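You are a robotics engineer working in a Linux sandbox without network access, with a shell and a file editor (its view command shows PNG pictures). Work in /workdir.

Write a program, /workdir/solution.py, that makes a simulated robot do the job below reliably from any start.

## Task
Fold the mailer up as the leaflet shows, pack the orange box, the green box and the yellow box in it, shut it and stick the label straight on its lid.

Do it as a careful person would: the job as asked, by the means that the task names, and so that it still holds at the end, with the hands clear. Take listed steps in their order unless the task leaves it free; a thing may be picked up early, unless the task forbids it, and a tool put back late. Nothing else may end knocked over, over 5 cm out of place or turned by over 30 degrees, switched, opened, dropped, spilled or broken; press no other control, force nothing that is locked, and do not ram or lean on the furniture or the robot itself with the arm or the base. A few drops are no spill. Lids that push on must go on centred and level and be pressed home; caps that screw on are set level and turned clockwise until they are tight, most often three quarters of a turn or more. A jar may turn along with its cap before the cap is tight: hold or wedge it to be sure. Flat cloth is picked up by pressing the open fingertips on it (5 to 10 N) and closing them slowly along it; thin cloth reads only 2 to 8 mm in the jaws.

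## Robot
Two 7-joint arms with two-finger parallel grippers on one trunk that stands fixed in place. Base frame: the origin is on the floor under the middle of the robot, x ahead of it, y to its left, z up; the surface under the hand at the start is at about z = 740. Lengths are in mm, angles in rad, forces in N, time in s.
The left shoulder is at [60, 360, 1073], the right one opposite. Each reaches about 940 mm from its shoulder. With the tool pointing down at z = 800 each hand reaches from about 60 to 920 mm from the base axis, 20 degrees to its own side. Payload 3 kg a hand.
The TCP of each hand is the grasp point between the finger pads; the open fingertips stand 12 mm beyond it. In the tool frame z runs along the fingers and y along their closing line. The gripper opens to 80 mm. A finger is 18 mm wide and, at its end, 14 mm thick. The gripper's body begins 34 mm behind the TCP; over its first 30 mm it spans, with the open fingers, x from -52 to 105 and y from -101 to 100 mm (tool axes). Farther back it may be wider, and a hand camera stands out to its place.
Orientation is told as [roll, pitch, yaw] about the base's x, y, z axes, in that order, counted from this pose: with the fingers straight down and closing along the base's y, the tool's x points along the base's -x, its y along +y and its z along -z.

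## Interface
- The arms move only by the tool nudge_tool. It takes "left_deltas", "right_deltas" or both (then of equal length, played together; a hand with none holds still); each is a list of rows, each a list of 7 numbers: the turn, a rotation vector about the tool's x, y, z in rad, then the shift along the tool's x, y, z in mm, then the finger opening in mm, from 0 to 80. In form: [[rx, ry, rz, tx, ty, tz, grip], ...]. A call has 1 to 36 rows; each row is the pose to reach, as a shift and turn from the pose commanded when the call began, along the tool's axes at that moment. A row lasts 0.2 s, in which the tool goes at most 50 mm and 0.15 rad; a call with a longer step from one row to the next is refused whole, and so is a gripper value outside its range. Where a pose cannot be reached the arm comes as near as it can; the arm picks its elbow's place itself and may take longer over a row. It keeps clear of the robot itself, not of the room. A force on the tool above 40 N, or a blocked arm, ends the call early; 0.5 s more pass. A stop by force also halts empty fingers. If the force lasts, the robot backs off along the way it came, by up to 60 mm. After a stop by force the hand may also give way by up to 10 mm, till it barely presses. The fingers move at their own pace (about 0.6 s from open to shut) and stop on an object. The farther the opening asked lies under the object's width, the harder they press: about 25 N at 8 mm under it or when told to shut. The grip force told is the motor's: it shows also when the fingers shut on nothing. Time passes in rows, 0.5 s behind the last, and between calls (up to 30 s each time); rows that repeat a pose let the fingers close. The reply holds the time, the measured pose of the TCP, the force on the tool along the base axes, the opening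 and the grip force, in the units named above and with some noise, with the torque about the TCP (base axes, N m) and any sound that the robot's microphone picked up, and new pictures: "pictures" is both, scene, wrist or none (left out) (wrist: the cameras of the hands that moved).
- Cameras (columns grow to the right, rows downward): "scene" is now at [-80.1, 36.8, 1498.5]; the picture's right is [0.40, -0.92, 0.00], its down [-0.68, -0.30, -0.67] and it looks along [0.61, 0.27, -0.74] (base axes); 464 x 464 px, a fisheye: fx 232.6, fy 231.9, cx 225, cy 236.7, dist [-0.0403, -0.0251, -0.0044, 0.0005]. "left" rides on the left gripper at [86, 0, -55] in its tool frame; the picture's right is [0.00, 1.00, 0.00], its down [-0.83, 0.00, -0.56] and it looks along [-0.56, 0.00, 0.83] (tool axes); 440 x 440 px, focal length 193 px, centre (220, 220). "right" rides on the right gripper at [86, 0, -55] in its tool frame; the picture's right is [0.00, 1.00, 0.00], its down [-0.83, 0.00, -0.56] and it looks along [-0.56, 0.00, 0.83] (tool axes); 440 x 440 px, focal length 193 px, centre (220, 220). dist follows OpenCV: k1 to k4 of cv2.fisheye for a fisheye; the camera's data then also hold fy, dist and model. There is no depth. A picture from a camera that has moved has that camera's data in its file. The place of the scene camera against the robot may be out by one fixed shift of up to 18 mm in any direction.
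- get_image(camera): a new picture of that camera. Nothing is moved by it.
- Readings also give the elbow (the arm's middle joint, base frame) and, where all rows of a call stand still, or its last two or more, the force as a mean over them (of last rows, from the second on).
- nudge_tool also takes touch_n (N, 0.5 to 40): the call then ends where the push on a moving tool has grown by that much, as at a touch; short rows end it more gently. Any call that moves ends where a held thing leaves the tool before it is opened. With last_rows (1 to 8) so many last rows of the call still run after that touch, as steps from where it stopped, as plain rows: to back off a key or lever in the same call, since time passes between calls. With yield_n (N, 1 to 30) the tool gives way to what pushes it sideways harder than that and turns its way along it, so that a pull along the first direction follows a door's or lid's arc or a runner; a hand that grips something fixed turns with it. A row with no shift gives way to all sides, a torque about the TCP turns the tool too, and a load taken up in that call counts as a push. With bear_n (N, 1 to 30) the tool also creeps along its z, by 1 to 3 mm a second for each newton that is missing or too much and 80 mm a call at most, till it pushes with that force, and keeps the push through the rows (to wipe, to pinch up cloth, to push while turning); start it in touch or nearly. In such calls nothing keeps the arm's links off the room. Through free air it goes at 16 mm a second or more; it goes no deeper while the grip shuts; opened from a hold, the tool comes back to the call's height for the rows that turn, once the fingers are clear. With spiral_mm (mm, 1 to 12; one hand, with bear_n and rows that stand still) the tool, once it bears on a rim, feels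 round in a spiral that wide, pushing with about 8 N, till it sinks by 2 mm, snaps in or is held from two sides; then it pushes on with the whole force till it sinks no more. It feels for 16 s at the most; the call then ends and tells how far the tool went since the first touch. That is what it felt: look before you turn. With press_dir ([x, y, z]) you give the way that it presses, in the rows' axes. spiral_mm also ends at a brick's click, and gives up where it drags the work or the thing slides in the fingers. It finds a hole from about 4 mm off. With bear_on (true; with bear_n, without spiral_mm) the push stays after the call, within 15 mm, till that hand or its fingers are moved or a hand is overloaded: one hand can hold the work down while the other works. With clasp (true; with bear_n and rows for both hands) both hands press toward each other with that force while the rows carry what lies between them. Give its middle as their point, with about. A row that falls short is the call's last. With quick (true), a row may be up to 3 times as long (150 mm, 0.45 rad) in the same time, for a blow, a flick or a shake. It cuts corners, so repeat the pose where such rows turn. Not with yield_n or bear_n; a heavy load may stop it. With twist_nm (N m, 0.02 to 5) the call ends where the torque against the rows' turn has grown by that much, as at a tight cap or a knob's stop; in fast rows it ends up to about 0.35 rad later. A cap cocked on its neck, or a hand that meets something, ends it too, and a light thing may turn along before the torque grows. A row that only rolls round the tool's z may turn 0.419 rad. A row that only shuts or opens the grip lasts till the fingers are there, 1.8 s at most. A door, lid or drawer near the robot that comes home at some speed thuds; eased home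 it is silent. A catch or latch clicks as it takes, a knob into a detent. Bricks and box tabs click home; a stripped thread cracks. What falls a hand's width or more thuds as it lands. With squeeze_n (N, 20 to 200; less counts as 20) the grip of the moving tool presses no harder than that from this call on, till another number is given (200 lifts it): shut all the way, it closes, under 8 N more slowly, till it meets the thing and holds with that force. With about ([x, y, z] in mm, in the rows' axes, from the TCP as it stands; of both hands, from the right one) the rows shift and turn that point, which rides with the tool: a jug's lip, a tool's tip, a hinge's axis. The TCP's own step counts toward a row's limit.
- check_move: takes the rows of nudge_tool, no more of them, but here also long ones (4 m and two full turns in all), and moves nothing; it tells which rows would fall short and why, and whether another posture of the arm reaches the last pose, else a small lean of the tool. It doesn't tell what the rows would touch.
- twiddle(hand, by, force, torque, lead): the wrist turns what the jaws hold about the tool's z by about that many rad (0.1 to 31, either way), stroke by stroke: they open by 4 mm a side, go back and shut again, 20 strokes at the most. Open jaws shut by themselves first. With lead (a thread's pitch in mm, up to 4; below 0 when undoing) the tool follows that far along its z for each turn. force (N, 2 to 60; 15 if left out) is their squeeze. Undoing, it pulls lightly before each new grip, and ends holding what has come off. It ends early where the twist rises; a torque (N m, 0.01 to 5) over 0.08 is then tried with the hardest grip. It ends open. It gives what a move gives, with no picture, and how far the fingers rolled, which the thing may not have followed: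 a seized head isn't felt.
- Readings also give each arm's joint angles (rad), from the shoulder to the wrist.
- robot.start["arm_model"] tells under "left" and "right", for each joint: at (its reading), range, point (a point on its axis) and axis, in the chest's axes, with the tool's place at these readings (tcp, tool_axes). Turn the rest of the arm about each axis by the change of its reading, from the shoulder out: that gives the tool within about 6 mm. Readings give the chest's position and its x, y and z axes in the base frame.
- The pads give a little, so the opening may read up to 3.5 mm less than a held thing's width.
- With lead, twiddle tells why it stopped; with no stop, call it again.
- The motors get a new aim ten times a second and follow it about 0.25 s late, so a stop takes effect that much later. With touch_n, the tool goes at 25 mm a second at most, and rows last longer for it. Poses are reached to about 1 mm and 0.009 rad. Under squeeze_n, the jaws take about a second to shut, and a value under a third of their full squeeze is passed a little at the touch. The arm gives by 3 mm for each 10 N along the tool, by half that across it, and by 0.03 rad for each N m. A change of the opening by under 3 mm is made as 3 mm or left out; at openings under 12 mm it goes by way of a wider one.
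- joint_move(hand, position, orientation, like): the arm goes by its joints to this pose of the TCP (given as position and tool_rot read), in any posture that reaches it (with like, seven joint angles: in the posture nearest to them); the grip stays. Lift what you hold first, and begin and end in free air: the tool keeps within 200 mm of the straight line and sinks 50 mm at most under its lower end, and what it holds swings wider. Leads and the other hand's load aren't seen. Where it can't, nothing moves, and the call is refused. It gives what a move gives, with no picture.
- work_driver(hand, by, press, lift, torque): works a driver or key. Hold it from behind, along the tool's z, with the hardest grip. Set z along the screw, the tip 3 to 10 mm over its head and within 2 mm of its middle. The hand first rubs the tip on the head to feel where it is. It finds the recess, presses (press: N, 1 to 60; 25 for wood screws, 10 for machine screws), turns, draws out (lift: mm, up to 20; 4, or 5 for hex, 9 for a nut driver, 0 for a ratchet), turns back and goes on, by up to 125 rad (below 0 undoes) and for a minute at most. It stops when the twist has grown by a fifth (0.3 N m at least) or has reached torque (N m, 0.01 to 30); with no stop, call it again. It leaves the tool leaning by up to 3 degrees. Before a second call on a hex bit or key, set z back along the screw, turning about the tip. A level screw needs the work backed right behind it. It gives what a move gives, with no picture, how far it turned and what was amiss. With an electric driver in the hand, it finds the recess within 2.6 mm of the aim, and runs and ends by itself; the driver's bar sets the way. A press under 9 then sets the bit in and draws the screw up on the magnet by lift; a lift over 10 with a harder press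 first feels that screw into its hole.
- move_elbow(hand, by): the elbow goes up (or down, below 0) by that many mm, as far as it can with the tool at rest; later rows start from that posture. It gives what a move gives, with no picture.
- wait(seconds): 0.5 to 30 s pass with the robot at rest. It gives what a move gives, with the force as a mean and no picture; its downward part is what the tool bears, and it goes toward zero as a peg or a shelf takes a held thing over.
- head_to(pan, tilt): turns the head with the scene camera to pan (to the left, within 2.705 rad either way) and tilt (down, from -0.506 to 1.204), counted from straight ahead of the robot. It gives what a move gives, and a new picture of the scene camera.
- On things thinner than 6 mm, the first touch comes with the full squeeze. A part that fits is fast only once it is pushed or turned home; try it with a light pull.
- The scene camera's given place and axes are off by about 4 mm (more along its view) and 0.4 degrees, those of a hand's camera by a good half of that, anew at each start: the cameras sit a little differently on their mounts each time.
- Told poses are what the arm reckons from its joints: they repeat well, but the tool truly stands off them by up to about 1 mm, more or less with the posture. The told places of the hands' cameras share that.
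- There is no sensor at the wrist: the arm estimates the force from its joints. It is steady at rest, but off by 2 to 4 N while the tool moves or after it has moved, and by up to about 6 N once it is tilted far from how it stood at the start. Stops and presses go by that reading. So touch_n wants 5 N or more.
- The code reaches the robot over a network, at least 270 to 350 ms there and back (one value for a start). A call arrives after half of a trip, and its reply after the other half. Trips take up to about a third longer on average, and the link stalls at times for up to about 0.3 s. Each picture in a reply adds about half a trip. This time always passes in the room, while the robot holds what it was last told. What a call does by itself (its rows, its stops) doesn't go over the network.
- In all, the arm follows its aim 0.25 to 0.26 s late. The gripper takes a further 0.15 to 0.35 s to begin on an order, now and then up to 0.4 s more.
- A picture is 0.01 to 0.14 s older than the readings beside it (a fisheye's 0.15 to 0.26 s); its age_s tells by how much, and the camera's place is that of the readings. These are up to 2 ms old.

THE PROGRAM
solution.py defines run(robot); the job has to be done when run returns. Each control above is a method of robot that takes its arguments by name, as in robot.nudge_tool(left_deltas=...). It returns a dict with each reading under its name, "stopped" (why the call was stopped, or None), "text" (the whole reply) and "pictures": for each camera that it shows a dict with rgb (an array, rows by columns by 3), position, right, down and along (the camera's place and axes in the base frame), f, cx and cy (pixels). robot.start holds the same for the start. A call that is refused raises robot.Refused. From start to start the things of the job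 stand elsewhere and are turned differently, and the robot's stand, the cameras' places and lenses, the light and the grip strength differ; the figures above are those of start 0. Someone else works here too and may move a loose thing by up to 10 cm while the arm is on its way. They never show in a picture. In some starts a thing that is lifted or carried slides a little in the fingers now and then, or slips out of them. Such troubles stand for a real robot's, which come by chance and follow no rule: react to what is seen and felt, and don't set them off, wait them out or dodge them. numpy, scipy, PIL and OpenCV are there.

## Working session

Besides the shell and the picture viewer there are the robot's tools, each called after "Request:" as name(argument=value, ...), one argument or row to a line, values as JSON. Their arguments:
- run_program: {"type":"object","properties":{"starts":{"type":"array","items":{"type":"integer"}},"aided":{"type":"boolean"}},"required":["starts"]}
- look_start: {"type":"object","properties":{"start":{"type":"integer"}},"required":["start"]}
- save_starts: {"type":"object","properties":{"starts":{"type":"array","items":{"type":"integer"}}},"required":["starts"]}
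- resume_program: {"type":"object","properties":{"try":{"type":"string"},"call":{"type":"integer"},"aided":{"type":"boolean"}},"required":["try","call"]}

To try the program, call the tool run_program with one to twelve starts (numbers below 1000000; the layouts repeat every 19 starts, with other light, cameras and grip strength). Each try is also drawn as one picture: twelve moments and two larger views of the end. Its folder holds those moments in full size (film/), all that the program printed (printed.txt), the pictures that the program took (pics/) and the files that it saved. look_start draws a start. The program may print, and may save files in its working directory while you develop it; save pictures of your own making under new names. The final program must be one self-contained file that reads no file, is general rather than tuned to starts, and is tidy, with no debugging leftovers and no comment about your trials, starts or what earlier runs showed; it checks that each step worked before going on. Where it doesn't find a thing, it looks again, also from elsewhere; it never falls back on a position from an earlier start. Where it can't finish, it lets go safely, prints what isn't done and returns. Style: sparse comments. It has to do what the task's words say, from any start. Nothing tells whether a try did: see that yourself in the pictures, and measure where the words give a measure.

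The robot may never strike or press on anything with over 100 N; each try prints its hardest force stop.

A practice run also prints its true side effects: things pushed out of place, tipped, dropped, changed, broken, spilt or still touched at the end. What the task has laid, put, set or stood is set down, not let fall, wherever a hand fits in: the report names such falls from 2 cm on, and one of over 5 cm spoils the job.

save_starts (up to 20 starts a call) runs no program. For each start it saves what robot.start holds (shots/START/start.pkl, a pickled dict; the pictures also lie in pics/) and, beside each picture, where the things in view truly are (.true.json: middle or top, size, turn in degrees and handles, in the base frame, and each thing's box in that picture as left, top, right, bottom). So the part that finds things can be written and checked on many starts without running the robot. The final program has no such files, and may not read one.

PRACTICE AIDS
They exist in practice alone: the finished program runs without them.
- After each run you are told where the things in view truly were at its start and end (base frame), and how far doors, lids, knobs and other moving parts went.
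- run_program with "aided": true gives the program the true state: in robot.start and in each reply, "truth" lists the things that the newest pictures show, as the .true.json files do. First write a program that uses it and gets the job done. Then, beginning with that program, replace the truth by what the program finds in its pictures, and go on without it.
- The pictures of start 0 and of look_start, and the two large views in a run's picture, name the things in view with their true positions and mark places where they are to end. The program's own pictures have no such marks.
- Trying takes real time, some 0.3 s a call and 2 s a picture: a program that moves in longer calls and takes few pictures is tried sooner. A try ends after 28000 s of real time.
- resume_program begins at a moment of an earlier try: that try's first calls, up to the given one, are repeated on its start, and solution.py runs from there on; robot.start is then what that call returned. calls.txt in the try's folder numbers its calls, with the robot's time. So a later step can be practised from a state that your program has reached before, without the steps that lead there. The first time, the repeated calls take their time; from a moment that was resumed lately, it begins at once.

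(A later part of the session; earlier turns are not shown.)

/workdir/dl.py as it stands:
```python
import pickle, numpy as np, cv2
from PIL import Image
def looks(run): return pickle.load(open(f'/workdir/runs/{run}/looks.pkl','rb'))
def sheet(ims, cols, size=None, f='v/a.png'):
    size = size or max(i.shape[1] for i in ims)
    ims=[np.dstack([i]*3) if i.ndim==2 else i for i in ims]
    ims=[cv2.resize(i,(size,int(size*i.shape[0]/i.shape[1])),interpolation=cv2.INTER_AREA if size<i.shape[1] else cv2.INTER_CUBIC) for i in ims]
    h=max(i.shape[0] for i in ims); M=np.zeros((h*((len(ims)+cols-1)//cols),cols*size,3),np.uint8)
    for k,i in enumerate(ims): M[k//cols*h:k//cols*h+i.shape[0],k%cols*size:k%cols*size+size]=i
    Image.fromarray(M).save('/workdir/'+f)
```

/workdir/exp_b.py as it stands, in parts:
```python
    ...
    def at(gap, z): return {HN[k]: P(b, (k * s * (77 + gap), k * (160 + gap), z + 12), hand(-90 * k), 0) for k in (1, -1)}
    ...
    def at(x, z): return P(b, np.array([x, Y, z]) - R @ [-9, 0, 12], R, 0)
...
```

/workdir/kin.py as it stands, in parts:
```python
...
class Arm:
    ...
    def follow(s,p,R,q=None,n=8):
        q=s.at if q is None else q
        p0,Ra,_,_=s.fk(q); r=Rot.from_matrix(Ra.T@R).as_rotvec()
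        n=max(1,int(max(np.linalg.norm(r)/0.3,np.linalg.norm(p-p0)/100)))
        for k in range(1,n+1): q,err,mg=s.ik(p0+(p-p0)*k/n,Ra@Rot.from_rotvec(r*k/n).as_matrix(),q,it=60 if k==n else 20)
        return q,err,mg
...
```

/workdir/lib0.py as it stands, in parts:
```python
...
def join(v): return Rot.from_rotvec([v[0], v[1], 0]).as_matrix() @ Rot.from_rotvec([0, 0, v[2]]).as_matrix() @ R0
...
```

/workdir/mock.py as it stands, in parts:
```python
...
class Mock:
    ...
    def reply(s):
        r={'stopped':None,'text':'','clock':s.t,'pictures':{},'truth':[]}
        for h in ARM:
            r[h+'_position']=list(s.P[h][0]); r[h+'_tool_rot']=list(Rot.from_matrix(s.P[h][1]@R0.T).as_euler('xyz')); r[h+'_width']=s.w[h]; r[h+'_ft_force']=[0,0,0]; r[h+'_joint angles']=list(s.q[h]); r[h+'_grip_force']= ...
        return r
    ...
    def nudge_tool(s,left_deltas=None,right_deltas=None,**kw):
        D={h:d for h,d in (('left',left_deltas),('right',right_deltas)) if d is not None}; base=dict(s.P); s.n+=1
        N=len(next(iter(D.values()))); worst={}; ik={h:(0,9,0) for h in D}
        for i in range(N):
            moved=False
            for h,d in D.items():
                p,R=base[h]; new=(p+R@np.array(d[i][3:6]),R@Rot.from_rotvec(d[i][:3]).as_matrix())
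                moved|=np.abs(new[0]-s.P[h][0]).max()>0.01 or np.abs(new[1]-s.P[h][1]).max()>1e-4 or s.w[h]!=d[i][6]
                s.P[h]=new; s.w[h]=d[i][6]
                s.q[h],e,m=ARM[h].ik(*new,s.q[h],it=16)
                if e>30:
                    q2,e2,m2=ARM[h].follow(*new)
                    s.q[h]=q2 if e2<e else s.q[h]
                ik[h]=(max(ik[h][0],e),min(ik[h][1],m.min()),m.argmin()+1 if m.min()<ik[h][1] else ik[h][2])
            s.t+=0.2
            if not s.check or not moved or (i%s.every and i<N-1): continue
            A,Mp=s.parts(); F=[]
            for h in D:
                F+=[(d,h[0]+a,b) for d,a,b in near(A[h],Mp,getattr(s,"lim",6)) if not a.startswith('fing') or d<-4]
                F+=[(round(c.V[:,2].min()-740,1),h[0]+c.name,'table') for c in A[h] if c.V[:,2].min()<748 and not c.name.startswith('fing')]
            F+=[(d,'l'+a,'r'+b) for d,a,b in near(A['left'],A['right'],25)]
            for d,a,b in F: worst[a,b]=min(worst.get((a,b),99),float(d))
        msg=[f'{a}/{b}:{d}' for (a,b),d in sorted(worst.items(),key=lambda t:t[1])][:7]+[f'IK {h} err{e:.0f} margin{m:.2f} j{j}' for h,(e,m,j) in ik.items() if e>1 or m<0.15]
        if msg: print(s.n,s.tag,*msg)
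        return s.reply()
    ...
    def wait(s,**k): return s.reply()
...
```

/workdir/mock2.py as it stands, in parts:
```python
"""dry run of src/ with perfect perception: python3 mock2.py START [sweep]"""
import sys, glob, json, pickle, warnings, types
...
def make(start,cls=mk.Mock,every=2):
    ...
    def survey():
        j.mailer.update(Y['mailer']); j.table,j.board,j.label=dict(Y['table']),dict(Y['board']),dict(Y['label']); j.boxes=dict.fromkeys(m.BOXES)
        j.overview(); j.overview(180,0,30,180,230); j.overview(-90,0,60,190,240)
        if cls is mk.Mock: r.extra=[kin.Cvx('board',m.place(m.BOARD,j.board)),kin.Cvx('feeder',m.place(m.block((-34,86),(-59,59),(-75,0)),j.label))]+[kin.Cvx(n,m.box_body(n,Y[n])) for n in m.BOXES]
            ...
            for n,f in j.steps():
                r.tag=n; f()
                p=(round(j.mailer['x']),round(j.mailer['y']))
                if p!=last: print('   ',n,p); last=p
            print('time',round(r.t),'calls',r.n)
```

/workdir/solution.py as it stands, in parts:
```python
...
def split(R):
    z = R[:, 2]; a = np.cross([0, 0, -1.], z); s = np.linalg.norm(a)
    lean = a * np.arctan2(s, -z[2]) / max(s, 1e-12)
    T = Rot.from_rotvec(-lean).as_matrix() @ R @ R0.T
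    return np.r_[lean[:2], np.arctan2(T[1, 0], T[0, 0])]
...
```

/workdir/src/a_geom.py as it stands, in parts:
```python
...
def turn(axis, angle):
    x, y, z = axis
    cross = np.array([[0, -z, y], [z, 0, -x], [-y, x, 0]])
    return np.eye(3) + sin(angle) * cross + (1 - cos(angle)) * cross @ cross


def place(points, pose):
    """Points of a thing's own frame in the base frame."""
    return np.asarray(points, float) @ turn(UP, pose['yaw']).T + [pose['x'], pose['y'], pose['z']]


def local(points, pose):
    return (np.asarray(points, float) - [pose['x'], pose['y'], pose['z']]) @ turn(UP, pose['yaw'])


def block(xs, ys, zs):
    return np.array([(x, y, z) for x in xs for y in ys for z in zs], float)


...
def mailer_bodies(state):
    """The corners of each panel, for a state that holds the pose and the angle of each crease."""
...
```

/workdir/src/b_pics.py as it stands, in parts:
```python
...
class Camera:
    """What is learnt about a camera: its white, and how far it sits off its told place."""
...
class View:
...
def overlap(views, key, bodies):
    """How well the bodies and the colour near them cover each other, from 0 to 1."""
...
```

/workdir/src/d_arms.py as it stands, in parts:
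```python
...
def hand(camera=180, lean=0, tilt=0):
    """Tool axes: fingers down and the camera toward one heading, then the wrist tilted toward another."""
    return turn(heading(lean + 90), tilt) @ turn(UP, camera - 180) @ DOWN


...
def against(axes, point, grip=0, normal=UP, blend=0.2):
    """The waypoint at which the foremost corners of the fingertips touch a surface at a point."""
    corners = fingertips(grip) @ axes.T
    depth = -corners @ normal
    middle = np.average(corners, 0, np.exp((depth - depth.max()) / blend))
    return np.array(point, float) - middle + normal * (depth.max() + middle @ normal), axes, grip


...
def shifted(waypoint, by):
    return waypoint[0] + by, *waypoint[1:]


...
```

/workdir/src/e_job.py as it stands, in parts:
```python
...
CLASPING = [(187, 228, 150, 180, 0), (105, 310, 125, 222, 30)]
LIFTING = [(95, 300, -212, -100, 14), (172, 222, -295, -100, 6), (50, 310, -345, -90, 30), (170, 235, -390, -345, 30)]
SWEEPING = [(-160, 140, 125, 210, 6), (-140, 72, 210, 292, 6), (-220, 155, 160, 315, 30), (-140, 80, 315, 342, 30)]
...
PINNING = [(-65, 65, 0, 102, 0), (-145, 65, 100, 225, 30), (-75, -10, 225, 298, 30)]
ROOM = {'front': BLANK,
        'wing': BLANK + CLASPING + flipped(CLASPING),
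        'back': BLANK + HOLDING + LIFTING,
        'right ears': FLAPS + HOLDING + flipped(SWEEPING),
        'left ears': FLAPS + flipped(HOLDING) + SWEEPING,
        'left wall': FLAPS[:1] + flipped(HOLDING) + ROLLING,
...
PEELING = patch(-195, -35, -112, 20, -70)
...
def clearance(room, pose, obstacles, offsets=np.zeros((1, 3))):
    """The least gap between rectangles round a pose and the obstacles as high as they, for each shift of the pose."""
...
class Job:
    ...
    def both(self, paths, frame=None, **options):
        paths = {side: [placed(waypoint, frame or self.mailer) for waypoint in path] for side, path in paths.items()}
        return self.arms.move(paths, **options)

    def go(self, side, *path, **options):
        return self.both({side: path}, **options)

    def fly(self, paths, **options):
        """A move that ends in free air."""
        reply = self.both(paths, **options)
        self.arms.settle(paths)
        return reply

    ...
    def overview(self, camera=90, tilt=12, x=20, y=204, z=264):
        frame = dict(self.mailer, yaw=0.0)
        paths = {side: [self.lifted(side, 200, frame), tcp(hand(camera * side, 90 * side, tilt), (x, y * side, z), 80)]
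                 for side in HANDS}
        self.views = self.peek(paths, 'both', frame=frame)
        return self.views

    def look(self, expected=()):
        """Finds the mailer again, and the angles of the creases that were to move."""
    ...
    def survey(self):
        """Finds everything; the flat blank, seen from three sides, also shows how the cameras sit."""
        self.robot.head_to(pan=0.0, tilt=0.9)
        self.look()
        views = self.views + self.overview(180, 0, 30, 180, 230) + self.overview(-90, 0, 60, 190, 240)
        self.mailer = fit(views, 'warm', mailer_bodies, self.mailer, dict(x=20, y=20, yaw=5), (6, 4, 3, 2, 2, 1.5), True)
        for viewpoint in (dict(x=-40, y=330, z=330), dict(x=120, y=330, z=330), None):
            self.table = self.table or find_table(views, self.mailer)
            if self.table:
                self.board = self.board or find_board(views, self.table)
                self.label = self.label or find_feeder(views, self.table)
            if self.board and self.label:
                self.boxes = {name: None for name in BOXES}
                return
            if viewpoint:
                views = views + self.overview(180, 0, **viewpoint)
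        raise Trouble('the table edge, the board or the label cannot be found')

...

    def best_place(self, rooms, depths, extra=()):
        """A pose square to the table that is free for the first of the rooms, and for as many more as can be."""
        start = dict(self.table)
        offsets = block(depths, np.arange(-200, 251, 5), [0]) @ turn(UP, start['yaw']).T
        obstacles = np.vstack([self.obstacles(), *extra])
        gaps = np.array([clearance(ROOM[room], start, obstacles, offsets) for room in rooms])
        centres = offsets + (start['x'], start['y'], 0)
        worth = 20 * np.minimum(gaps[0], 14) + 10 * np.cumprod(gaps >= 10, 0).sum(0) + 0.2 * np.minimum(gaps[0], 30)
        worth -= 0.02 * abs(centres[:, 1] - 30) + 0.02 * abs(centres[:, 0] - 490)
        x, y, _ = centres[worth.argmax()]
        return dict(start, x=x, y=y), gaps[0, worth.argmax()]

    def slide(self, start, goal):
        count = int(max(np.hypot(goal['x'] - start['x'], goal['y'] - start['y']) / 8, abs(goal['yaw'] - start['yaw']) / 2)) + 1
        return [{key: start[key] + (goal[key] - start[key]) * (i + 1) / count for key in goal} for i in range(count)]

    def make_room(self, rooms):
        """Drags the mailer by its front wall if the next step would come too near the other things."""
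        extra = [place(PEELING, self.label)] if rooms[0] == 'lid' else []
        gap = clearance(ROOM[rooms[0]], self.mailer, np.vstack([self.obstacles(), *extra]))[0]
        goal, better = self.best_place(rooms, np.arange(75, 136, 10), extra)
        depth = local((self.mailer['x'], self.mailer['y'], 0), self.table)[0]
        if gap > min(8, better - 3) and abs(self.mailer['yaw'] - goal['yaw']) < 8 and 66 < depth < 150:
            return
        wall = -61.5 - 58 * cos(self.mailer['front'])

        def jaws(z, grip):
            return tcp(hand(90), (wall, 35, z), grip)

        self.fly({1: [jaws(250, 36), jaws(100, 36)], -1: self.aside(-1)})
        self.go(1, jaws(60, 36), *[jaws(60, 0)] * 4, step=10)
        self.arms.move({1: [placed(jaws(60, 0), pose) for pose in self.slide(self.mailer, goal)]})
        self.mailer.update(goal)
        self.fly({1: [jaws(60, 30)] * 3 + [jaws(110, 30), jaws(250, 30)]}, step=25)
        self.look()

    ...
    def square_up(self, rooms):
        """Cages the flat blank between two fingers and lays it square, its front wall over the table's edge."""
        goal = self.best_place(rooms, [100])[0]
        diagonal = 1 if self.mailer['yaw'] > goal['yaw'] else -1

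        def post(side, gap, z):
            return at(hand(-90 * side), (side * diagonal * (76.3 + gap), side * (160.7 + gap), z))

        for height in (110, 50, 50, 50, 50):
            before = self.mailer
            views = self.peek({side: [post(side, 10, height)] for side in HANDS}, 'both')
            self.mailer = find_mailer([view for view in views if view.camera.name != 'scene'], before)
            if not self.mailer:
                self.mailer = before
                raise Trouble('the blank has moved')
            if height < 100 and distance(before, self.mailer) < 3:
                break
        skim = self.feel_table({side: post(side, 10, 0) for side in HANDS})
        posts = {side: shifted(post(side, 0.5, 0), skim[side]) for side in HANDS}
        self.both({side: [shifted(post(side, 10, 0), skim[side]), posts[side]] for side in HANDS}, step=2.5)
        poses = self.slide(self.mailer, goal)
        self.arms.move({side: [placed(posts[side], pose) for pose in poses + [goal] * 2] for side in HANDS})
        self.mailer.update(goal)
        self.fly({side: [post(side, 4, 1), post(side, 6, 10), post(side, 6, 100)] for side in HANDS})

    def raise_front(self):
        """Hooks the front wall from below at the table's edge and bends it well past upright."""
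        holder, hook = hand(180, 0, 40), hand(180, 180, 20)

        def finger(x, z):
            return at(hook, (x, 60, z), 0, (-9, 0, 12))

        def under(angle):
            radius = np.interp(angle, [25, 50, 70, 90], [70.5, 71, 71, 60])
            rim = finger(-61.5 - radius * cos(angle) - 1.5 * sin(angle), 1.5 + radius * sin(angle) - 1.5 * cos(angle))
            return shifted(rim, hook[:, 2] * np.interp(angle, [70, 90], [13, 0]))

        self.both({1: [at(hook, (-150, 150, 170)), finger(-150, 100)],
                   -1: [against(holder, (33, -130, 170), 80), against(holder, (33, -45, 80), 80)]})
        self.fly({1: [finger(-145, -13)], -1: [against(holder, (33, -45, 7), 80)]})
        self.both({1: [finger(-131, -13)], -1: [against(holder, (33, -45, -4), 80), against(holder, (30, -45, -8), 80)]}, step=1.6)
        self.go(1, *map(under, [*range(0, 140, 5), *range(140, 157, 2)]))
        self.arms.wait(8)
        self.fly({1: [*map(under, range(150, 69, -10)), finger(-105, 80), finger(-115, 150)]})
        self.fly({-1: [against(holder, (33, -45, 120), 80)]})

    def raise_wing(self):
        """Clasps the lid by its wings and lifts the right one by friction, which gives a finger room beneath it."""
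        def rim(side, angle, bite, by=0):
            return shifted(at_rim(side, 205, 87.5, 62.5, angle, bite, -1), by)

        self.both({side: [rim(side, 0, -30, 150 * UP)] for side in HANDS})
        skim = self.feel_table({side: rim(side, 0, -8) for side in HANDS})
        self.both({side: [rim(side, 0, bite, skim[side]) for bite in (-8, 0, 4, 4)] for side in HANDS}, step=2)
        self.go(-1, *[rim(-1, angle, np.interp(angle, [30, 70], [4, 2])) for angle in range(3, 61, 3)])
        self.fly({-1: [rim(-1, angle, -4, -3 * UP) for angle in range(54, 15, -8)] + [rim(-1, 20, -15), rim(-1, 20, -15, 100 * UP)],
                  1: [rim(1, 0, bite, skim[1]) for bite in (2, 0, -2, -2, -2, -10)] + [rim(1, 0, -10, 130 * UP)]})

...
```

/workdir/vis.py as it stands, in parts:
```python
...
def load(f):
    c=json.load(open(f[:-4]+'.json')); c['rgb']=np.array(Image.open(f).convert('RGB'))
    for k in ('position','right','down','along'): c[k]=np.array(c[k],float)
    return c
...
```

```bash
cd /workdir && python3 - <<'E'
s=open('src/e_job.py').read()
def rep(a,b,n=1):
    global s
    assert s.count(a)>=1,a
    s=s.replace(a,b)
rep("LIFTING = [(95, 300, -212, -100, 14), (172, 222, -295, -100, 6),","LIFTING = [(95, 300, -212, -100, 14), (172, 222, -295, -100, 3),")
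rep("self.overview(-90, 0, 60, 190, 240)","self.overview(-125, 0, 60, 200, 240)")
i=s.index("    def best_place("); j=s.index("    def slide(")
s=s[:i]+'''    def gaps(self, room, pose, offsets=np.zeros((1, 3))):
        """How much room a step has at a pose; being too near the robot or the table's edge counts as a lack of it."""
        obstacles = np.vstack([self.obstacles(), place(PEELING, self.label)]) if room == 'lid' else self.obstacles()
        centres = offsets + (pose['x'], pose['y'], 0)
        gaps = np.minimum(clearance(ROOM[room], pose, obstacles, offsets), local(centres, self.table)[:, 0] - 60)
        return gaps if room == 'front' else np.minimum(gaps, (centres[:, 0] - 385) / 4)

    def best_place(self, rooms, depths):
        """A pose square to the table that is free for the first of the rooms, and for as many more as can be."""
        offsets = block(depths, np.arange(-200, 251, 5), [0]) @ turn(UP, self.table['yaw']).T
        gaps = np.array([self.gaps(room, self.table, offsets) for room in rooms])
        centres = offsets + (self.table['x'], self.table['y'], 0)
        worth = 20 * np.minimum(gaps[0], 14) + 10 * np.cumprod(gaps >= 10, 0).sum(0) + 0.2 * np.minimum(gaps[0], 30)
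        worth -= 0.02 * abs(centres[:, 1] - 20) + 0.02 * abs(centres[:, 0] - 490)
        x, y, _ = centres[worth.argmax()]
        return dict(self.table, x=x, y=y), gaps[0, worth.argmax()]

'''+s[j:]
i=s.index("        extra = [place(PEELING"); j=s.index("        wall = -61.5")
s=s[:i]+'''        goal, gap = self.best_place(rooms, np.arange(75, 256, 10))
        if self.gaps(rooms[0], self.mailer)[0] > min(8, gap - 3) and abs(self.mailer['yaw'] - goal['yaw']) < 8:
            return
'''+s[j:]
rep('''        diagonal = 1 if self.mailer['yaw'] > goal['yaw'] else -1

        def post(side, gap, z):
            return at(hand(-90 * side), (side * diagonal * (76.3 + gap), side * (160.7 + gap), z))
''','''        near = max(HANDS, key=lambda side: min(np.hypot(*(place((-76, 160 * side, 0), pose)[:2] - (60, 360 * side)))
                                               for pose in (self.mailer, goal)))

        def post(side, gap, z):
            axes = hand(-90, -90 * side, 15 if side == near else 0)
            return at(axes, (-side * near * (76.3 + gap), side * (152 + gap), z), 0, (9 * side, 0, 12))
''')
i=s.index("        holder, hook = hand(180, 0, 40)"); j=s.index("    def raise_wing(")
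s=s[:i]+'''        hook, y = hand(180, 180, 20), np.clip(40 - self.mailer['y'], -60, 45)

        def holder(z, x=33, out=0):
            return against(hand(180, 0, 40), (x, y + 105 + out, z), 80)

        def finger(x, z):
            return at(hook, (x, y, z), 0, (-9, 0, 12))

        def under(angle):
            radius = np.interp(angle, [25, 50, 70, 90], [70.5, 71, 71, 60])
            rim = finger(-61.5 - radius * cos(angle) - 1.5 * sin(angle), 1.5 + radius * sin(angle) - 1.5 * cos(angle))
            return shifted(rim, hook[:, 2] * np.interp(angle, [70, 90], [13, 0]))

        self.both({-1: [at(hook, (-100, y - 60, 170)), finger(-150, 70)], 1: [holder(170, 33, 60), holder(80)]})
        self.fly({-1: [finger(-145, -13)], 1: [holder(7)]})
        self.both({-1: [finger(-131, -13)], 1: [holder(-4), holder(-8, 30)]}, step=1.6)
        self.go(-1, *map(under, [*range(0, 140, 5), *range(140, 157, 2)]))
        self.arms.wait(8)
        self.fly({-1: [*map(under, range(150, 69, -10)), finger(-105, 80), finger(-115, 150)]})
        self.fly({1: [holder(120)]})

'''+s[j:]
open('src/e_job.py','w').write(s)
s=open('mock2.py').read()
s=s.replace("j.overview(-90,0,60,190,240)","j.overview(-125,0,60,200,240)")
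s=s.replace("r.tag=n; f()\n","r.tag=n; f()\n                if n==__import__('os').environ.get('TO'): break\n")
open('mock2.py','w').write(s)
s=open('mock.py').read()
s=s.replace("if e>1 or m<0.15]","if e>1 or m<0.1]")
open('mock.py','w').write(s)
E
(IK=1 python3 mock2.py 9 12 3 5 10 > v/m9.txt 2>&1 &  IK=1 python3 mock2.py 17 18 2 16 7 > v/m17.txt 2>&1; wait); cut -c1-110 v/m9.txt v/m17.txt
```

```text
== start 9
    find the things (379, -63)
4 lay the blank square IK left err8 margin0.00 j7 IK right err7 margin0.00 j4
5 lay the blank square IK right err0 margin0.00 j4
    lay the blank square (350, 20)
    raise a wing (505, -5)
    fold in the right ears (445, 5)
    fold in the left ears (435, -35)
92 stand the walls upright IK left err0 margin0.06 j4
    fold and lock the left wall (425, -40)
216 peel the label IK left err0 margin0.09 j4
time 569 calls 238
== start 12
    find the things (383, -130)
4 lay the blank square IK left err73 margin0.00 j7
10 lay the blank square IK left err0 margin0.07 j1
11 lay the blank square IK left err0 margin0.02 j1
    lay the blank square (350, 20)
    raise a wing (455, -90)
    fold in the left ears (415, -135)
    flatten the right wing (485, -95)
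time 563 calls 233
== start 3
    find the things (415, 44)
    lay the blank square (400, 65)
    raise a wing (455, 90)
    fold in the left ears (435, 45)
87 stand the walls upright IK left err0 margin0.07 j4
    fold and lock the left wall (455, 55)
163 pack the yellow box IK right err0 margin0.09 j4
164 pack the yellow box IK right err0 margin0.00 j4
165 pack the yellow box IK right err0 margin0.09 j4
time 553 calls 233
== start 5
    find the things (454, 56)
    lay the blank square (400, 55)
    raise a wing (475, 75)
    fold in the right ears (425, 110)
    fold in the left ears (405, 20)
92 stand the walls upright IK left err27 margin0.00 j4
93 stand the walls upright IK left err0 margin0.09 j4
    fold and lock the left wall (425, 55)
time 566 calls 238
== start 10
    find the things (550, 70)
    lay the blank square (500, 130)
13 raise the front wall IK right err0 margin0.09 j7
    fold in the left ears (485, 85)
    flatten the right wing (505, 130)
time 550 calls 228
== start 17
    find the things (444, 102)
    lay the blank square (400, 55)
    raise a wing (475, 80)
    fold in the left ears (415, 35)
87 stand the walls upright IK left err0 margin0.00 j4
    flatten the right wing (505, 75)
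time 557 calls 233
== start 18
    find the things (458, -22)
4 lay the blank square IK left err26 margin0.00 j7
5 lay the blank square IK left err21 margin0.00 j7
    lay the blank square (400, -10)
    raise a wing (505, -30)
    lift the back wall (505, -70)
    fold in the right ears (445, -15)
    fold in the left ears (445, -105)
time 572 calls 238
== start 2
    find the things (455, -37)
4 lay the blank square IK left err136 margin0.00 j7
5 lay the blank square IK left err136 margin0.00 j7
    lay the blank square (450, -5)
    raise a wing (485, -45)
    lift the back wall (435, 0)
    fold in the right ears (435, 5)
    fold in the left ears (425, 120)
    pack the orange box (505, -60)
time 575 calls 243
== start 16
    find the things (466, 105)
    lay the blank square (450, 90)
12 raise the front wall IK right err25 margin0.00 j7
13 raise the front wall IK right err59 margin0.00 j7
    lift the back wall (505, 115)
    fold in the right ears (465, 130)
    fold in the left ears (425, 65)
92 stand the walls upright IK left err0 margin0.05 j4
223 stick the label on IK left err0 margin0.09 j4
time 559 calls 233
== start 7
    find the things (571, -93)
    lay the blank square (500, -15)
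12 raise the front wall IK right err0 margin0.01 j7
13 raise the front wall IK right err33 margin0.00 j7
    fold in the left ears (475, -105)
    fold and lock the left wall (485, -75)
time 549 calls 228
```

```bash
cd /workdir && cat > t_g.py <<'E'
import numpy as np,glob,types,kin
m=types.ModuleType('sol'); exec(''.join(open(f).read() for f in sorted(glob.glob('/workdir/src/*.py'))),m.__dict__)
for h,s in (('left',1),('right',-1)):
  for p in ((500,200*s),(380,120*s),(350,0),(350,-50*s),(600,100*s)):
    print(h,p,*[f"{c}:{kin.ARM[h].follow(np.array([*p,800.]),m.hand(c))[0][6]:.2f}" for c in (90,135,180,-135,-90)], kin.ARM[h].follow(np.array([*p,800.]),m.hand(180))[0])
E
python3 t_g.py; grep -h "joint angles\|_joint" runs/0{20,25}*/log.txt 2>/dev/null | head -3; ls runs | tail -5; ls runs/$(ls runs | tail -1)
```

```text
left (500, 200) 90:-1.09 135:-0.35 180:0.39 -135:1.04 -90:1.35 [ 0.29  0.33  0.05  2.49 -0.05  0.32  0.39]
left (380, 120) 90:-0.75 135:0.01 180:0.74 -135:1.25 -90:1.47 [ 0.48  0.22  0.14  2.71 -0.14  0.22  0.74]
left (350, 0) 90:-0.44 135:0.31 180:0.98 -135:1.34 -90:1.67 [ 0.76  0.32  0.12  2.51 -0.12  0.32  0.98]
left (350, -50) 90:-0.36 135:0.38 180:1.02 -135:1.36 -90:1.74 [ 0.85  0.39  0.09  2.37 -0.1   0.38  1.02]
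left (600, 100) 90:-0.96 135:-0.24 180:0.50 -135:1.10 -90:1.45 [ 0.38  0.58  0.07  2.02 -0.07  0.55  0.5 ]
right (500, -200) 90:1.37 135:1.08 180:0.42 -135:-0.36 -90:-1.12 [ 0.24  0.33  0.09  2.49 -0.09  0.32  0.42]
right (380, -120) 90:1.48 135:1.29 180:0.78 -135:0.01 -90:-0.77 [ 0.42  0.22  0.18  2.7  -0.18  0.22  0.78]
right (350, 0) 90:1.68 135:1.36 180:1.02 -135:0.34 -90:-0.44 [ 0.69  0.33  0.17  2.51 -0.18  0.32  1.02]
right (350, 50) 90:1.75 135:1.38 180:1.06 -135:0.41 -90:-0.36 [ 0.79  0.4   0.15  2.37 -0.15  0.38  1.06]
right (600, -100) 90:1.46 135:1.13 180:0.53 -135:-0.23 -90:-0.97 [ 0.34  0.58  0.11  2.02 -0.11  0.55  0.53]
058_start2
058_start5
058_start6
058_start8
058_start9
calls.txt
film
film.png
log.txt
looks.pkl
pics
printed.txt
solution.py
```

```bash
cd /workdir && python3 - <<'E'
s=open('src/e_job.py').read()
def rep(a,b,n=1):
    global s
    assert s.count(a)>=1,a
    s=s.replace(a,b)
i=s.index("        near = max(HANDS"); j=s.index("        for height in (110, 50")
s=s[:i]+'''
        def post(side, gap, z):
            axes = hand(90 * side, -90, 20 if side > 0 else 0)
            return at(axes, (-side * (76.3 + gap), side * (152 + gap), z), 0, (-9, 0, 12))

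'''+s[j:]
i=s.index("        hook, y = hand(180, 180, 20)"); j=s.index("    def raise_wing(")
s=s[:i]+'''        # So near the body only the farther arm has room to bend.
        side = 1 if self.mailer['y'] < 0 else -1
        hook, y = hand(180, 180, 20), np.clip(abs(self.mailer['y']) - 90, -55, 60)

        def holder(z, x=33, out=0):
            return against(hand(180, 0, 40), (x, side * (y - 105 - out), z), 80)

        def finger(x, z):
            return at(hook, (x, side * y, z), 0, (-9, 0, 12))

        def under(angle):
            radius = np.interp(angle, [25, 50, 70, 90], [70.5, 71, 71, 60])
            rim = finger(-61.5 - radius * cos(angle) - 1.5 * sin(angle), 1.5 + radius * sin(angle) - 1.5 * cos(angle))
            return shifted(rim, hook[:, 2] * np.interp(angle, [70, 90], [13, 0]))

        self.both({side: [tcp(hand(), (-60, side * y, 170)), finger(-145, 50)], -side: [holder(170, 33, 60), holder(80)]})
        self.fly({side: [finger(-145, -13)], -side: [holder(7)]})
        self.both({side: [finger(-131, -13)], -side: [holder(-4), holder(-8, 30)]}, step=1.6)
        self.go(side, *map(under, [*range(0, 140, 5), *range(140, 157, 2)]))
        self.arms.wait(8)
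        self.fly({side: [*map(under, range(150, 69, -10)), finger(-105, 80), tcp(hand(), (-110, side * y, 150))]})
        self.fly({-side: [holder(120)]})

'''+s[j:]
open('src/e_job.py','w').write(s)
s=open('mock.py').read()
s=s.replace("s.q[h],it=16)","s.q[h],it=24)")
open('mock.py','w').write(s)
E
(TO="raise a wing" python3 mock2.py 9 12 3 5 10 1 > v/m9.txt 2>&1 &  TO="raise a wing" python3 mock2.py 17 18 2 16 7 11 > v/m17.txt 2>&1; wait); cut -c1-210 v/m9.txt v/m17.txt | sed 's/ [lr]fing[+-]\/[a-zA-Z]*:-[0-9.]*//g; s/ [lr]cam\/table:[0-9.]*//; s/ [lr]block\/\(table\|B\):[0-9.]*//g' | grep -v "wall$"
```

```text
== start 9
    find the things (379, -63)
10 lay the blank square IK left err0 margin0.08 j4
11 lay the blank square IK left err0 margin0.09 j4
    lay the blank square (350, 20)
14 raise the front wall lblock/lBE:3.6
15 raise the front wall lcam/rbody:5.5 lstalk/rbody:21.3
16 raise the front wall lcam/rbody:5.1 lstalk/rbody:20.9
17 raise the front wall lcam/rbody:6.6 lstalk/rbody:22.3
22 raise a wing
27 raise a wing lfore2/rfore2:23.7
28 raise a wing lfore2/rfore2:7.2
29 raise a wing lfore2/rfore2:3.8
time 72 calls 31
== start 12
    find the things (383, -130)
10 lay the blank square IK left err0 margin0.08 j4
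11 lay the blank square IK left err0 margin0.09 j4
    lay the blank square (350, 20)
14 raise the front wall lgrip7/feeder:-2.4 lbody/feeder:2.6 ll7/feeder:3.4 lblock/lBE:3.6
15 raise the front wall lcam/rbody:5.5 lstalk/rbody:21.3
16 raise the front wall lcam/rbody:5.1 lstalk/rbody:20.9
17 raise the front wall lcam/rbody:6.6 lstalk/rbody:22.3
22 raise a wing
27 raise a wing lfore2/rfore2:22.2
28 raise a wing lfore2/rfore2:4.0 lfore/relbow:16.0
29 raise a wing lfore2/rfore2:0.5 lfore/relbow:13.6
time 75 calls 31
== start 3
    find the things (415, 44)
10 lay the blank square IK left err0 margin0.10 j4
    lay the blank square (400, 65)
14 raise the front wall lblock/lBE:3.6
15 raise the front wall lcam/rbody:5.5 lstalk/rbody:21.3
16 raise the front wall lcam/rbody:5.1 lstalk/rbody:20.9
17 raise the front wall lcam/rbody:6.6 lstalk/rbody:22.3
22 raise a wing
27 raise a wing lfore2/rfore2:22.1
28 raise a wing lfore2/rfore2:4.0 lelbow/rfore:15.9
29 raise a wing lfore2/rfore2:0.4 lelbow/rfore:14.1
30 raise a wing lfore2/rfore2:23.7
time 70 calls 31
== start 5
    find the things (454, 56)
    lay the blank square (400, 55)
14 raise the front wall lblock/lBE:3.6
15 raise the front wall lcam/rbody:5.5 lstalk/rbody:21.3
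16 raise the front wall lcam/rbody:5.1 lstalk/rbody:20.9
17 raise the front wall lcam/rbody:6.6 lstalk/rbody:22.3
22 raise a wing
27 raise a wing lfore2/rfore2:23.7
28 raise a wing lfore2/rfore2:6.2
29 raise a wing lfore2/rfore2:2.7
time 73 calls 31
== start 10
    find the things (550, 70)
    lay the blank square (500, 130)
15 raise the front wall lcam/rbody:5.5 lstalk/rbody:21.3
16 raise the front wall lcam/rbody:5.1 lstalk/rbody:20.9
17 raise the front wall lcam/rbody:6.6 lstalk/rbody:22.3
23 raise a wing lfore2/rfore2:14.7
24 raise a wing lfore2/rfore2:11.0
time 64 calls 26
== start 1
    find the things (483, 99)
    lay the blank square (450, 80)
14 raise the front wall lblock/lBE:3.6
15 raise the front wall lcam/rbody:5.5 lstalk/rbody:21.3
16 raise the front wall lcam/rbody:5.1 lstalk/rbody:20.9
17 raise the front wall lcam/rbody:6.6 lstalk/rbody:22.3
21 raise a wing lfore2/rfore2:23.7
22 raise a wing lfore2/rfore2:20.1 lelbow/rfore:23.7
23 raise a wing lfore2/rfore2:2.3 lelbow/rfore:14.0
24 raise a wing lfore2/rfore2:-1.2 lelbow/rfore:12.2
25 raise a wing lfore2/rfore2:21.9
time 63 calls 26
== start 17
    find the things (444, 102)
    lay the blank square (400, 55)
14 raise the front wall lblock/lBE:3.6
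15 raise the front wall lcam/rbody:5.5 lstalk/rbody:21.3
16 raise the front wall lcam/rbody:5.1 lstalk/rbody:20.9
17 raise the front wall lcam/rbody:6.6 lstalk/rbody:22.3
22 raise a wing
27 raise a wing lfore2/rfore2:24.3
28 raise a wing lfore2/rfore2:6.6
29 raise a wing lfore2/rfore2:3.1
time 71 calls 31
== start 18
    find the things (458, -22)
    lay the blank square (400, -10)
14 raise the front wall rblock/rBE:3.6
15 raise the front wall lbody/rcam:5.5 lbody/rstalk:21.0
16 raise the front wall lbody/rcam:5.1 lbody/rstalk:20.6
17 raise the front wall lbody/rcam:6.6 lbody/rstalk:22.1
22 raise a wing
28 raise a wing lfore2/rfore2:9.4
29 raise a wing lfore2/rfore2:6.1
time 72 calls 31
== start 2
    find the things (455, -37)
    lay the blank square (450, -5)
14 raise the front wall rblock/rBE:3.6
15 raise the front wall lbody/rcam:5.5 lbody/rstalk:21.0
16 raise the front wall lbody/rcam:5.1 lbody/rstalk:20.6
17 raise the front wall lbody/rcam:6.6 lbody/rstalk:22.1
22 raise a wing
27 raise a wing lfore2/rfore2:22.6
28 raise a wing lfore2/rfore2:5.7
29 raise a wing lfore2/rfore2:2.4
time 69 calls 31
== start 16
    find the things (466, 105)
    lay the blank square (450, 90)
14 raise the front wall lblock/lBE:3.6
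15 raise the front wall lcam/rbody:5.5 lstalk/rbody:21.3
16 raise the front wall lcam/rbody:5.1 lstalk/rbody:20.9
17 raise the front wall lcam/rbody:6.6 lstalk/rbody:22.3
21 raise a wing lfore2/rfore2:24.9
22 raise a wing lfore2/rfore2:21.2
23 raise a wing lfore2/rfore2:3.2 lelbow/rfore:12.9
24 raise a wing lfore2/rfore2:-0.4 lelbow/rfore:11.1
25 raise a wing lfore2/rfore2:23.0
time 62 calls 26
== start 7
    find the things (571, -93)
    lay the blank square (500, -15)
14 raise the front wall rblock/rBE:3.6
15 raise the front wall lbody/rcam:5.5 lbody/rstalk:21.0
16 raise the front wall lbody/rcam:5.1 lbody/rstalk:20.6
17 raise the front wall lbody/rcam:6.6 lbody/rstalk:22.1
21 raise a wing lfore2/rfore2:24.8
22 raise a wing lfore2/rfore2:22.8
23 raise a wing lfore2/rfore2:6.6
24 raise a wing lfore2/rfore2:3.3
time 63 calls 26
== start 11
    find the things (569, -43)
    lay the blank square (500, 15)
14 raise the front wall lblock/lBE:3.6
15 raise the front wall lcam/rbody:5.5 lstalk/rbody:21.3
16 raise the front wall lcam/rbody:5.1 lstalk/rbody:20.9
17 raise the front wall lcam/rbody:6.6 lstalk/rbody:22.3
21 raise a wing lfore2/rfore2:24.5
22 raise a wing lfore2/rfore2:22.6
23 raise a wing lfore2/rfore2:6.4
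24 raise a wing lfore2/rfore2:3.1
time 63 calls 26
```

```bash
cd /workdir && ls -l --time-style=full-iso runs/058_start*/printed.txt runs/058_start*/solution.py | awk '{print $7,$9}'; df -h . | tail -1; du -sh runs; head -5 runs/058_start9/calls.txt; cat mk.sh; sed -n 1,83p lib0.py | grep -n "def L\|SHORT" -A3 | head -30; python3 -c "
from dl import *
D=looks('058_start9'); print(D[0].keys()); 
for t in D[0]['truth']: print(str(t)[:230])" | head -40
```

```text
18:11:00.505870739 runs/058_start0/printed.txt
18:11:00.054068130 runs/058_start0/solution.py
18:11:00.505811678 runs/058_start11/printed.txt
18:11:00.068493182 runs/058_start11/solution.py
18:11:00.394191127 runs/058_start17/printed.txt
18:10:59.972360782 runs/058_start17/solution.py
18:10:48.549870739 runs/058_start2/printed.txt
18:10:48.081658098 runs/058_start2/solution.py
18:10:48.211929706 runs/058_start5/printed.txt
18:10:47.815429890 runs/058_start5/solution.py
18:10:47.818125216 runs/058_start6/printed.txt
18:10:47.424486564 runs/058_start6/solution.py
18:10:48.457790660 runs/058_start8/printed.txt
18:10:48.019402944 runs/058_start8/solution.py
18:10:59.746775659 runs/058_start9/printed.txt
18:10:59.366490724 runs/058_start9/solution.py
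/dev/vda        252G  1.9G   80G   3% /
442M	runs
1 1.4 s head_to
2 5.3 s nudge_tool
3 9.5 s nudge_tool
4 13.7 s nudge_tool
#!/bin/bash
cd /workdir; cat lib0.py exp.py > solution.py
for s in "$@"; do echo start $s; python3 mock.py $s 2>&1 | tail -40; done
9:def L(*a):
10-    with open('log.txt', 'a') as f: print(*a, file=f)
11-def split(R):
12-    z = R[:, 2]; a = np.cross([0, 0, -1.], z); s = np.linalg.norm(a)
--
83:SHORT = {'front wall': 'F', 'back wall': 'B', 'lid': 'lid', 'tuck flap': 'tuck', **{f'{a} {k}': a[0] + v for a in ('left', 'right') for k, v in {'front ear': 'FE', 'back ear': 'BE', 'outer wall': 'O', 'wall top': 'T', 'inner wall': 'I', 'lid wing': 'W'}.items()}}
dict_keys(['tag', 'pics', 'truth', 'pose'])
{'name': 'mailer', 'centre': [379.0, -63.0, 741.0], 'size': [196.0, 123.0, 3.0], 'yaw': -89.0, 'tilt': 0, 'foot_top_z': [740.0, 743.0]}
{'name': 'orange box', 'centre': [602.0, -343.0, 756.0], 'size': [78.0, 46.0, 16.0], 'yaw': 115.0, 'tilt': 0, 'foot_top_z': [748.0, 764.0]}
{'name': 'mailer inside', 'top': [383.0, -63.0, 743.0], 'size': [152.0, 96.0], 'yaw': -89.0}
{'name': 'green box', 'centre': [524.0, -374.0, 756.0], 'size': [64.0, 42.0, 16.0], 'yaw': 108.0, 'tilt': 0, 'foot_top_z': [748.0, 764.0]}
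{'name': 'yellow box', 'centre': [446.0, -405.0, 756.0], 'size': [56.0, 36.0, 16.0], 'yaw': 114.0, 'tilt': 0, 'foot_top_z': [748.0, 764.0]}
{'name': 'label', 'centre': [501.0, 381.0, 815.0], 'size': [76.0, 114.0, 0.0], 'yaw': -83.0, 'tilt': 0, 'foot_top_z': [814.0, 816.0]}
{'name': 'service kit board', 'centre': [523.0, -375.0, 744.0], 'size': [130.0, 280.0, 8.0], 'yaw': 112.0, 'tilt': 0, 'foot_top_z': [740.0, 748.0]}
{'name': 'mailer left back ear', 'centre': [473.0, 62.0, 741.0], 'handles': [[469.0, 84.0, 741.0]], 'moves': 'turns', 'axis': [1.0, 0.02, 0.0], 'pivot': [476.0, 34.0, 741.0], 'now': 0.0, 'shut_open': [90.0, 0.0]}
{'name': 'mailer left lid wing', 'centre': [571.0, 56.0, 741.0], 'handles': [[583.0, 84.0, 741.0]], 'moves': 'turns', 'axis': [1.0, 0.02, 0.0], 'pivot': [570.0, 28.0, 741.0], 'now': 0.0, 'shut_open': [90.0, 0.0]}
{'name': 'mailer back wall', 'centre': [477.0, -61.0, 741.0], 'moves': 'turns', 'axis': [0.02, -1.0, 0.0], 'pivot': [441.0, -61.0, 741.0], 'now': -0.0, 'shut_open': [90.0, 0.0]}
{'name': 'mailer left outer wall', 'centre': [376.0, 72.0, 741.0], 'moves': 'turns', 'axis': [1.0, 0.02, 0.0], 'pivot': [377.0, 36.0, 741.0], 'now': 0.0, 'shut_open': [90.0, 0.0]}
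{'name': 'mailer left wall top', 'centre': [376.0, 112.0, 741.0], 'moves': 'turns', 'axis': [1.0, 0.02, 0.0], 'pivot': [376.0, 109.0, 741.0], 'now': 0.0, 'shut_open': [90.0, 0.0]}
{'name': 'mailer lid', 'centre': [574.0, -59.0, 741.0], 'moves': 'turns', 'axis': [0.02, -1.0, 0.0], 'pivot': [514.0, -60.0, 741.0], 'now': -0.0, 'shut_open': [90.0, 0.0]}
{'name': 'mailer left inner wall', 'centre': [375.0, 151.0, 741.0], 'handles': [[374.0, 180.0, 741.0]], 'moves': 'turns', 'axis': [1.0, 0.02, 0.0], 'pivot': [375.0, 115.0, 741.0], 'now': 0.0, 'shut_open': [90.0, 0.0]}
{'name': 'mailer right inner wall', 'centre': [383.0, -277.0, 741.0], 'handles': [[384.0, -305.0, 741.0]], 'moves': 'turns', 'axis': [-1.0, -0.02, 0.0], 'pivot': [383.0, -241.0, 741.0], 'now': 0.0, 'shut_open': [90.0, 0.0]}
{'name': 'mailer right lid wing', 'centre': [576.0, -173.0, 741.0], 'handles': [[588.0, -202.0, 741.0]], 'moves': 'turns', 'axis': [-1.0, -0.02, 0.0], 'pivot': [574.0, -146.0, 741.0], 'now': 0.0, 'shut_open': [90.0, 0.0]}
```

```bash
cd /workdir && sed -i "s/^ROOM = {'front': BLANK,/ROOM = {'front': BLANK + [(40, 190, -265, 265, 30)],/" src/e_job.py && cat > dev.py <<'E'


# ======== DEV ========
import pickle, time, traceback, base64, zlib
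STATE = None
STOP = None
SHORT = {'front': 'F', 'back': 'B', 'lid': 'lid', 'tuck': 'tuck', **{(k, s): n + v for s, n in ((1, 'l'), (-1, 'r')) for k, v in {'front ear': 'FE', 'back ear': 'BE', 'wing': 'W', 'outer': 'O', 'top': 'T', 'inner': 'I'}.items()}}
LONG = {'mailer front wall': 'front', 'mailer back wall': 'back', 'mailer lid': 'lid', 'mailer tuck flap': 'tuck', **{f'mailer {HANDS[s]} {a}': (k, s) for s in HANDS for a, k in {'front ear': 'front ear', 'back ear': 'back ear', 'lid wing': 'wing', 'outer wall': 'outer', 'wall top': 'top', 'inner wall': 'inner'}.items()}}
def L(*a):
    with open('log.txt', 'a') as f: print(*a, file=f)
def truth_of(reply):
    T = {}
    for t in reply.get('truth') or []:
        if t['name'] in LONG: T[LONG[t['name']]] = t['now']
        elif t['name'] == 'mailer': T.update(x=t['centre'][0], y=t['centre'][1], yaw=(t['yaw'] + 180) % 180 - 90, tilt=t['tilt'], zz=t['centre'][2])
        else: T[t['name']] = t
    return T
def fmt(p): return '(%.1f,%.1f,%.1f)' % (p['x'], p['y'], p['yaw']) if p and 'x' in p else str(None)
class Proxy:
    def __init__(s, r, n=0): s.r, s.n, s.Refused, s.start, s.job, s.last, s.T = r, n, r.Refused, r.start, None, r.start, {}
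    def __getattr__(s, name):
        f = getattr(s.r, name)
        def call(**k):
            where = [fr for fr in traceback.extract_stack() if fr.name not in ('move', 'both', 'go', 'fly', 'call', 'peek', 'wait', '<lambda>')][-1]
            try: rep = f(**k)
            except s.Refused as e:
                L('   REFUSED', where.name, e); raise
            s.n += 1; s.last = rep; s.T.update(truth_of(rep))
            msg = ''
            for side, h in HANDS.items():
                if h + '_deltas' in k:
                    o, ax, _ = s.job.arms.aim[side]; want = o + ax @ np.array(k[h + '_deltas'][-1][3:6])
                    e = (np.array(rep[h + '_position']) - want) @ turn(UP, s.job.mailer['yaw'])
                    msg += ' %s[%d] e=%s w=%.1f' % (h[0], len(k[h + '_deltas']), ','.join('%.1f' % v for v in e), rep[h + '_width'])
                F = np.array(rep[h + '_ft_force']) @ turn(UP, s.job.mailer['yaw'])
                if np.abs(F).max() > 4: msg += ' %sF=%s' % (h[0], ','.join('%.0f' % v for v in F))
            odd = [l for l in rep['text'].split('\n') if any(w in l for w in ('reach', 'heard', 'short', 'itself', 'near'))]
            L(s.n, 't=%.0f' % rep['clock'], '%s:%d' % (where.name, where.lineno), msg, 'STOP ' + rep['stopped'] if rep['stopped'] else '', *[l[:200] for l in odd])
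            return rep
        return call
def pack_pics(views):
    return [(v.camera.name, {**v.picture, 'rgb': cv2.imencode('.png', v.picture['rgb'])[1]}, v.opening) for v in views]
_vinit = View.__init__
def vinit(s, c, p, opening=None): _vinit(s, c, p, opening); s.opening = opening
View.__init__ = vinit
PX = None
def record(kind, views, *args):
    with open('looks.pkl', 'ab') as f:
        pickle.dump(dict(kind=kind, n=PX.n, pics=pack_pics(views), args=args, truth=truth_of(PX.last), cams={n: dict(c.__dict__) for n, c in PX.job.cameras.items()}), f)
_fm, _fl, _fb, _pk = find_mailer, find_label, find_box, packed
def find_mailer(views, state, moved=(), span=None):
    t = time.process_time(); out = _fm(views, state, moved, span); record('mailer', views, dict(state), list(moved), span, out); T = truth_of(PX.last)
    if out: L('   SEEN', fmt(out), 'true', fmt(T), 'tilt', T.get('tilt'), 'ov=%.2f' % overlap(views, 'brown', mailer_bodies(out)), *['%s=%.0f/%s' % (n, out[k], '%.0f' % T[k] if k in T else '?') for k, n in SHORT.items() if abs(out[k]) > 2.5 or abs(T.get(k, 0)) > 2.5], 'cpu %.1f' % (time.process_time() - t))
    else: L('   NOT SEEN span', span, 'true', fmt(T), *['%s=%.0f' % (n, T[k]) for k, n in SHORT.items() if abs(T.get(k, 0)) > 2.5])
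    return out
def tt(name):
    t = truth_of(PX.last).get(name); return t and (t['centre'], t['yaw'], t['tilt'])
def find_label(views, guess):
    out = _fl(views, guess); record('label', views, dict(guess), out); L('   LABEL', fmt(out), 'true', tt('label')); return out
def find_box(view, name, guess, board):
    out = _fb(view, name, guess, board); record('box', [view], name, dict(guess), board, out); L('   BOX', name, fmt(out), 'true', tt(name + ' box')); return out
def packed(views, name, mailer):
    out = _pk(views, name, mailer); record('packed', views, name, dict(mailer), out); t = tt(name + ' box')
    L('   PACKED', name, out, t and (local(t[0], mailer).round(), t[1] - round(mailer['yaw']), t[2])); return out
_att = Job.withdraw
def withdraw(s):
    import sys
    L('   WITHDRAW', sys.exc_info()[1], *[f'{fr.name}:{fr.lineno}' for fr in traceback.extract_tb(sys.exc_info()[2])]); _att(s)
Job.withdraw = withdraw
def run(robot):
    global PX
    st = pickle.loads(zlib.decompress(base64.b64decode(STATE))) if STATE else None
    PX = px = Proxy(robot, st['n'] if st else 0)
    if st: px.start = dict(robot.start, pictures={})
    job = px.job = Job(px)
    if st:
        job.__dict__.update(st['job'])
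        for n, d in st['cams'].items(): job.cameras[n] = Camera.__new__(Camera); job.cameras[n].__dict__.update(d)
        if st['boxes']: job.look()
    steps = job.steps(); states = {}
    for i, (name, step) in enumerate(steps):
        if st and i < st['i']: continue
        states[i] = dict(i=i, name=name, n=px.n, boxes=name.startswith('pack'), job={k: pickle.loads(pickle.dumps(v)) for k, v in job.__dict__.items() if k not in ('robot', 'arms', 'cameras', 'views')}, cams={n: dict(c.__dict__) for n, c in job.cameras.items()})
        pickle.dump(states, open('states.pkl', 'wb'))
        if i == STOP: print('stopped before', name); return
        L('==', i, name, 'call', px.n)
        try: step()
        except Trouble as trouble:
            job.withdraw(); print(f'Stopped in {i} {name}: {trouble}'); L('FAILED', name, trouble); return
        except Exception:
            L('FAILED', traceback.format_exc()); raise
        if i == 0: L('   table', fmt(job.table), 'board', fmt(job.board), 'label', fmt(job.label), *[(n, c.fix.round(1)) for n, c in job.cameras.items()])
    L('DONE'); print('done')
E
cat > build.py <<'E'
"""build.py [stop=N] [from=RUN:STEP] [x=extra.py] | final"""
import sys,glob,pickle,zlib,base64
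s=''.join(open(f).read() for f in sorted(glob.glob('/workdir/src/*.py')))
A=dict(a.split('=') for a in sys.argv[1:] if '=' in a)
if 'final' not in sys.argv:
    d=open('/workdir/dev.py').read()
    if 'stop' in A: d=d.replace('STOP = None','STOP = '+A['stop'])
    if 'from' in A:
        run,i=A['from'].split(':'); run=glob.glob(f'/workdir/runs/{run}*')[0]; st=pickle.load(open(run+'/states.pkl','rb'))[int(i)]
        d=d.replace('STATE = None','STATE = '+repr(base64.b64encode(zlib.compress(pickle.dumps(st))).decode())); print('resume',run.split('/')[-1],'call',st['n'],st['name'])
    s+=d
    if 'x' in A: s+=open(A['x']).read()
open('/workdir/solution.py','w').write(s); compile(s,'s','exec')
E
cat > sm.sh <<'E'
#!/bin/bash
# summary of runs: ./sm.sh 059
for d in /workdir/runs/$1*; do echo "### $(basename $d)"; grep -E "^==|SEEN|STOP|FAILED|WITHDRAW|REFUSED|reach|PACKED|DONE|LABEL|table|Error" $d/log.txt | grep -v "feel_table" | cut -c1-${2:-200}; done
E
chmod +x sm.sh; python3 build.py stop=6
```

```text
(no output)
```

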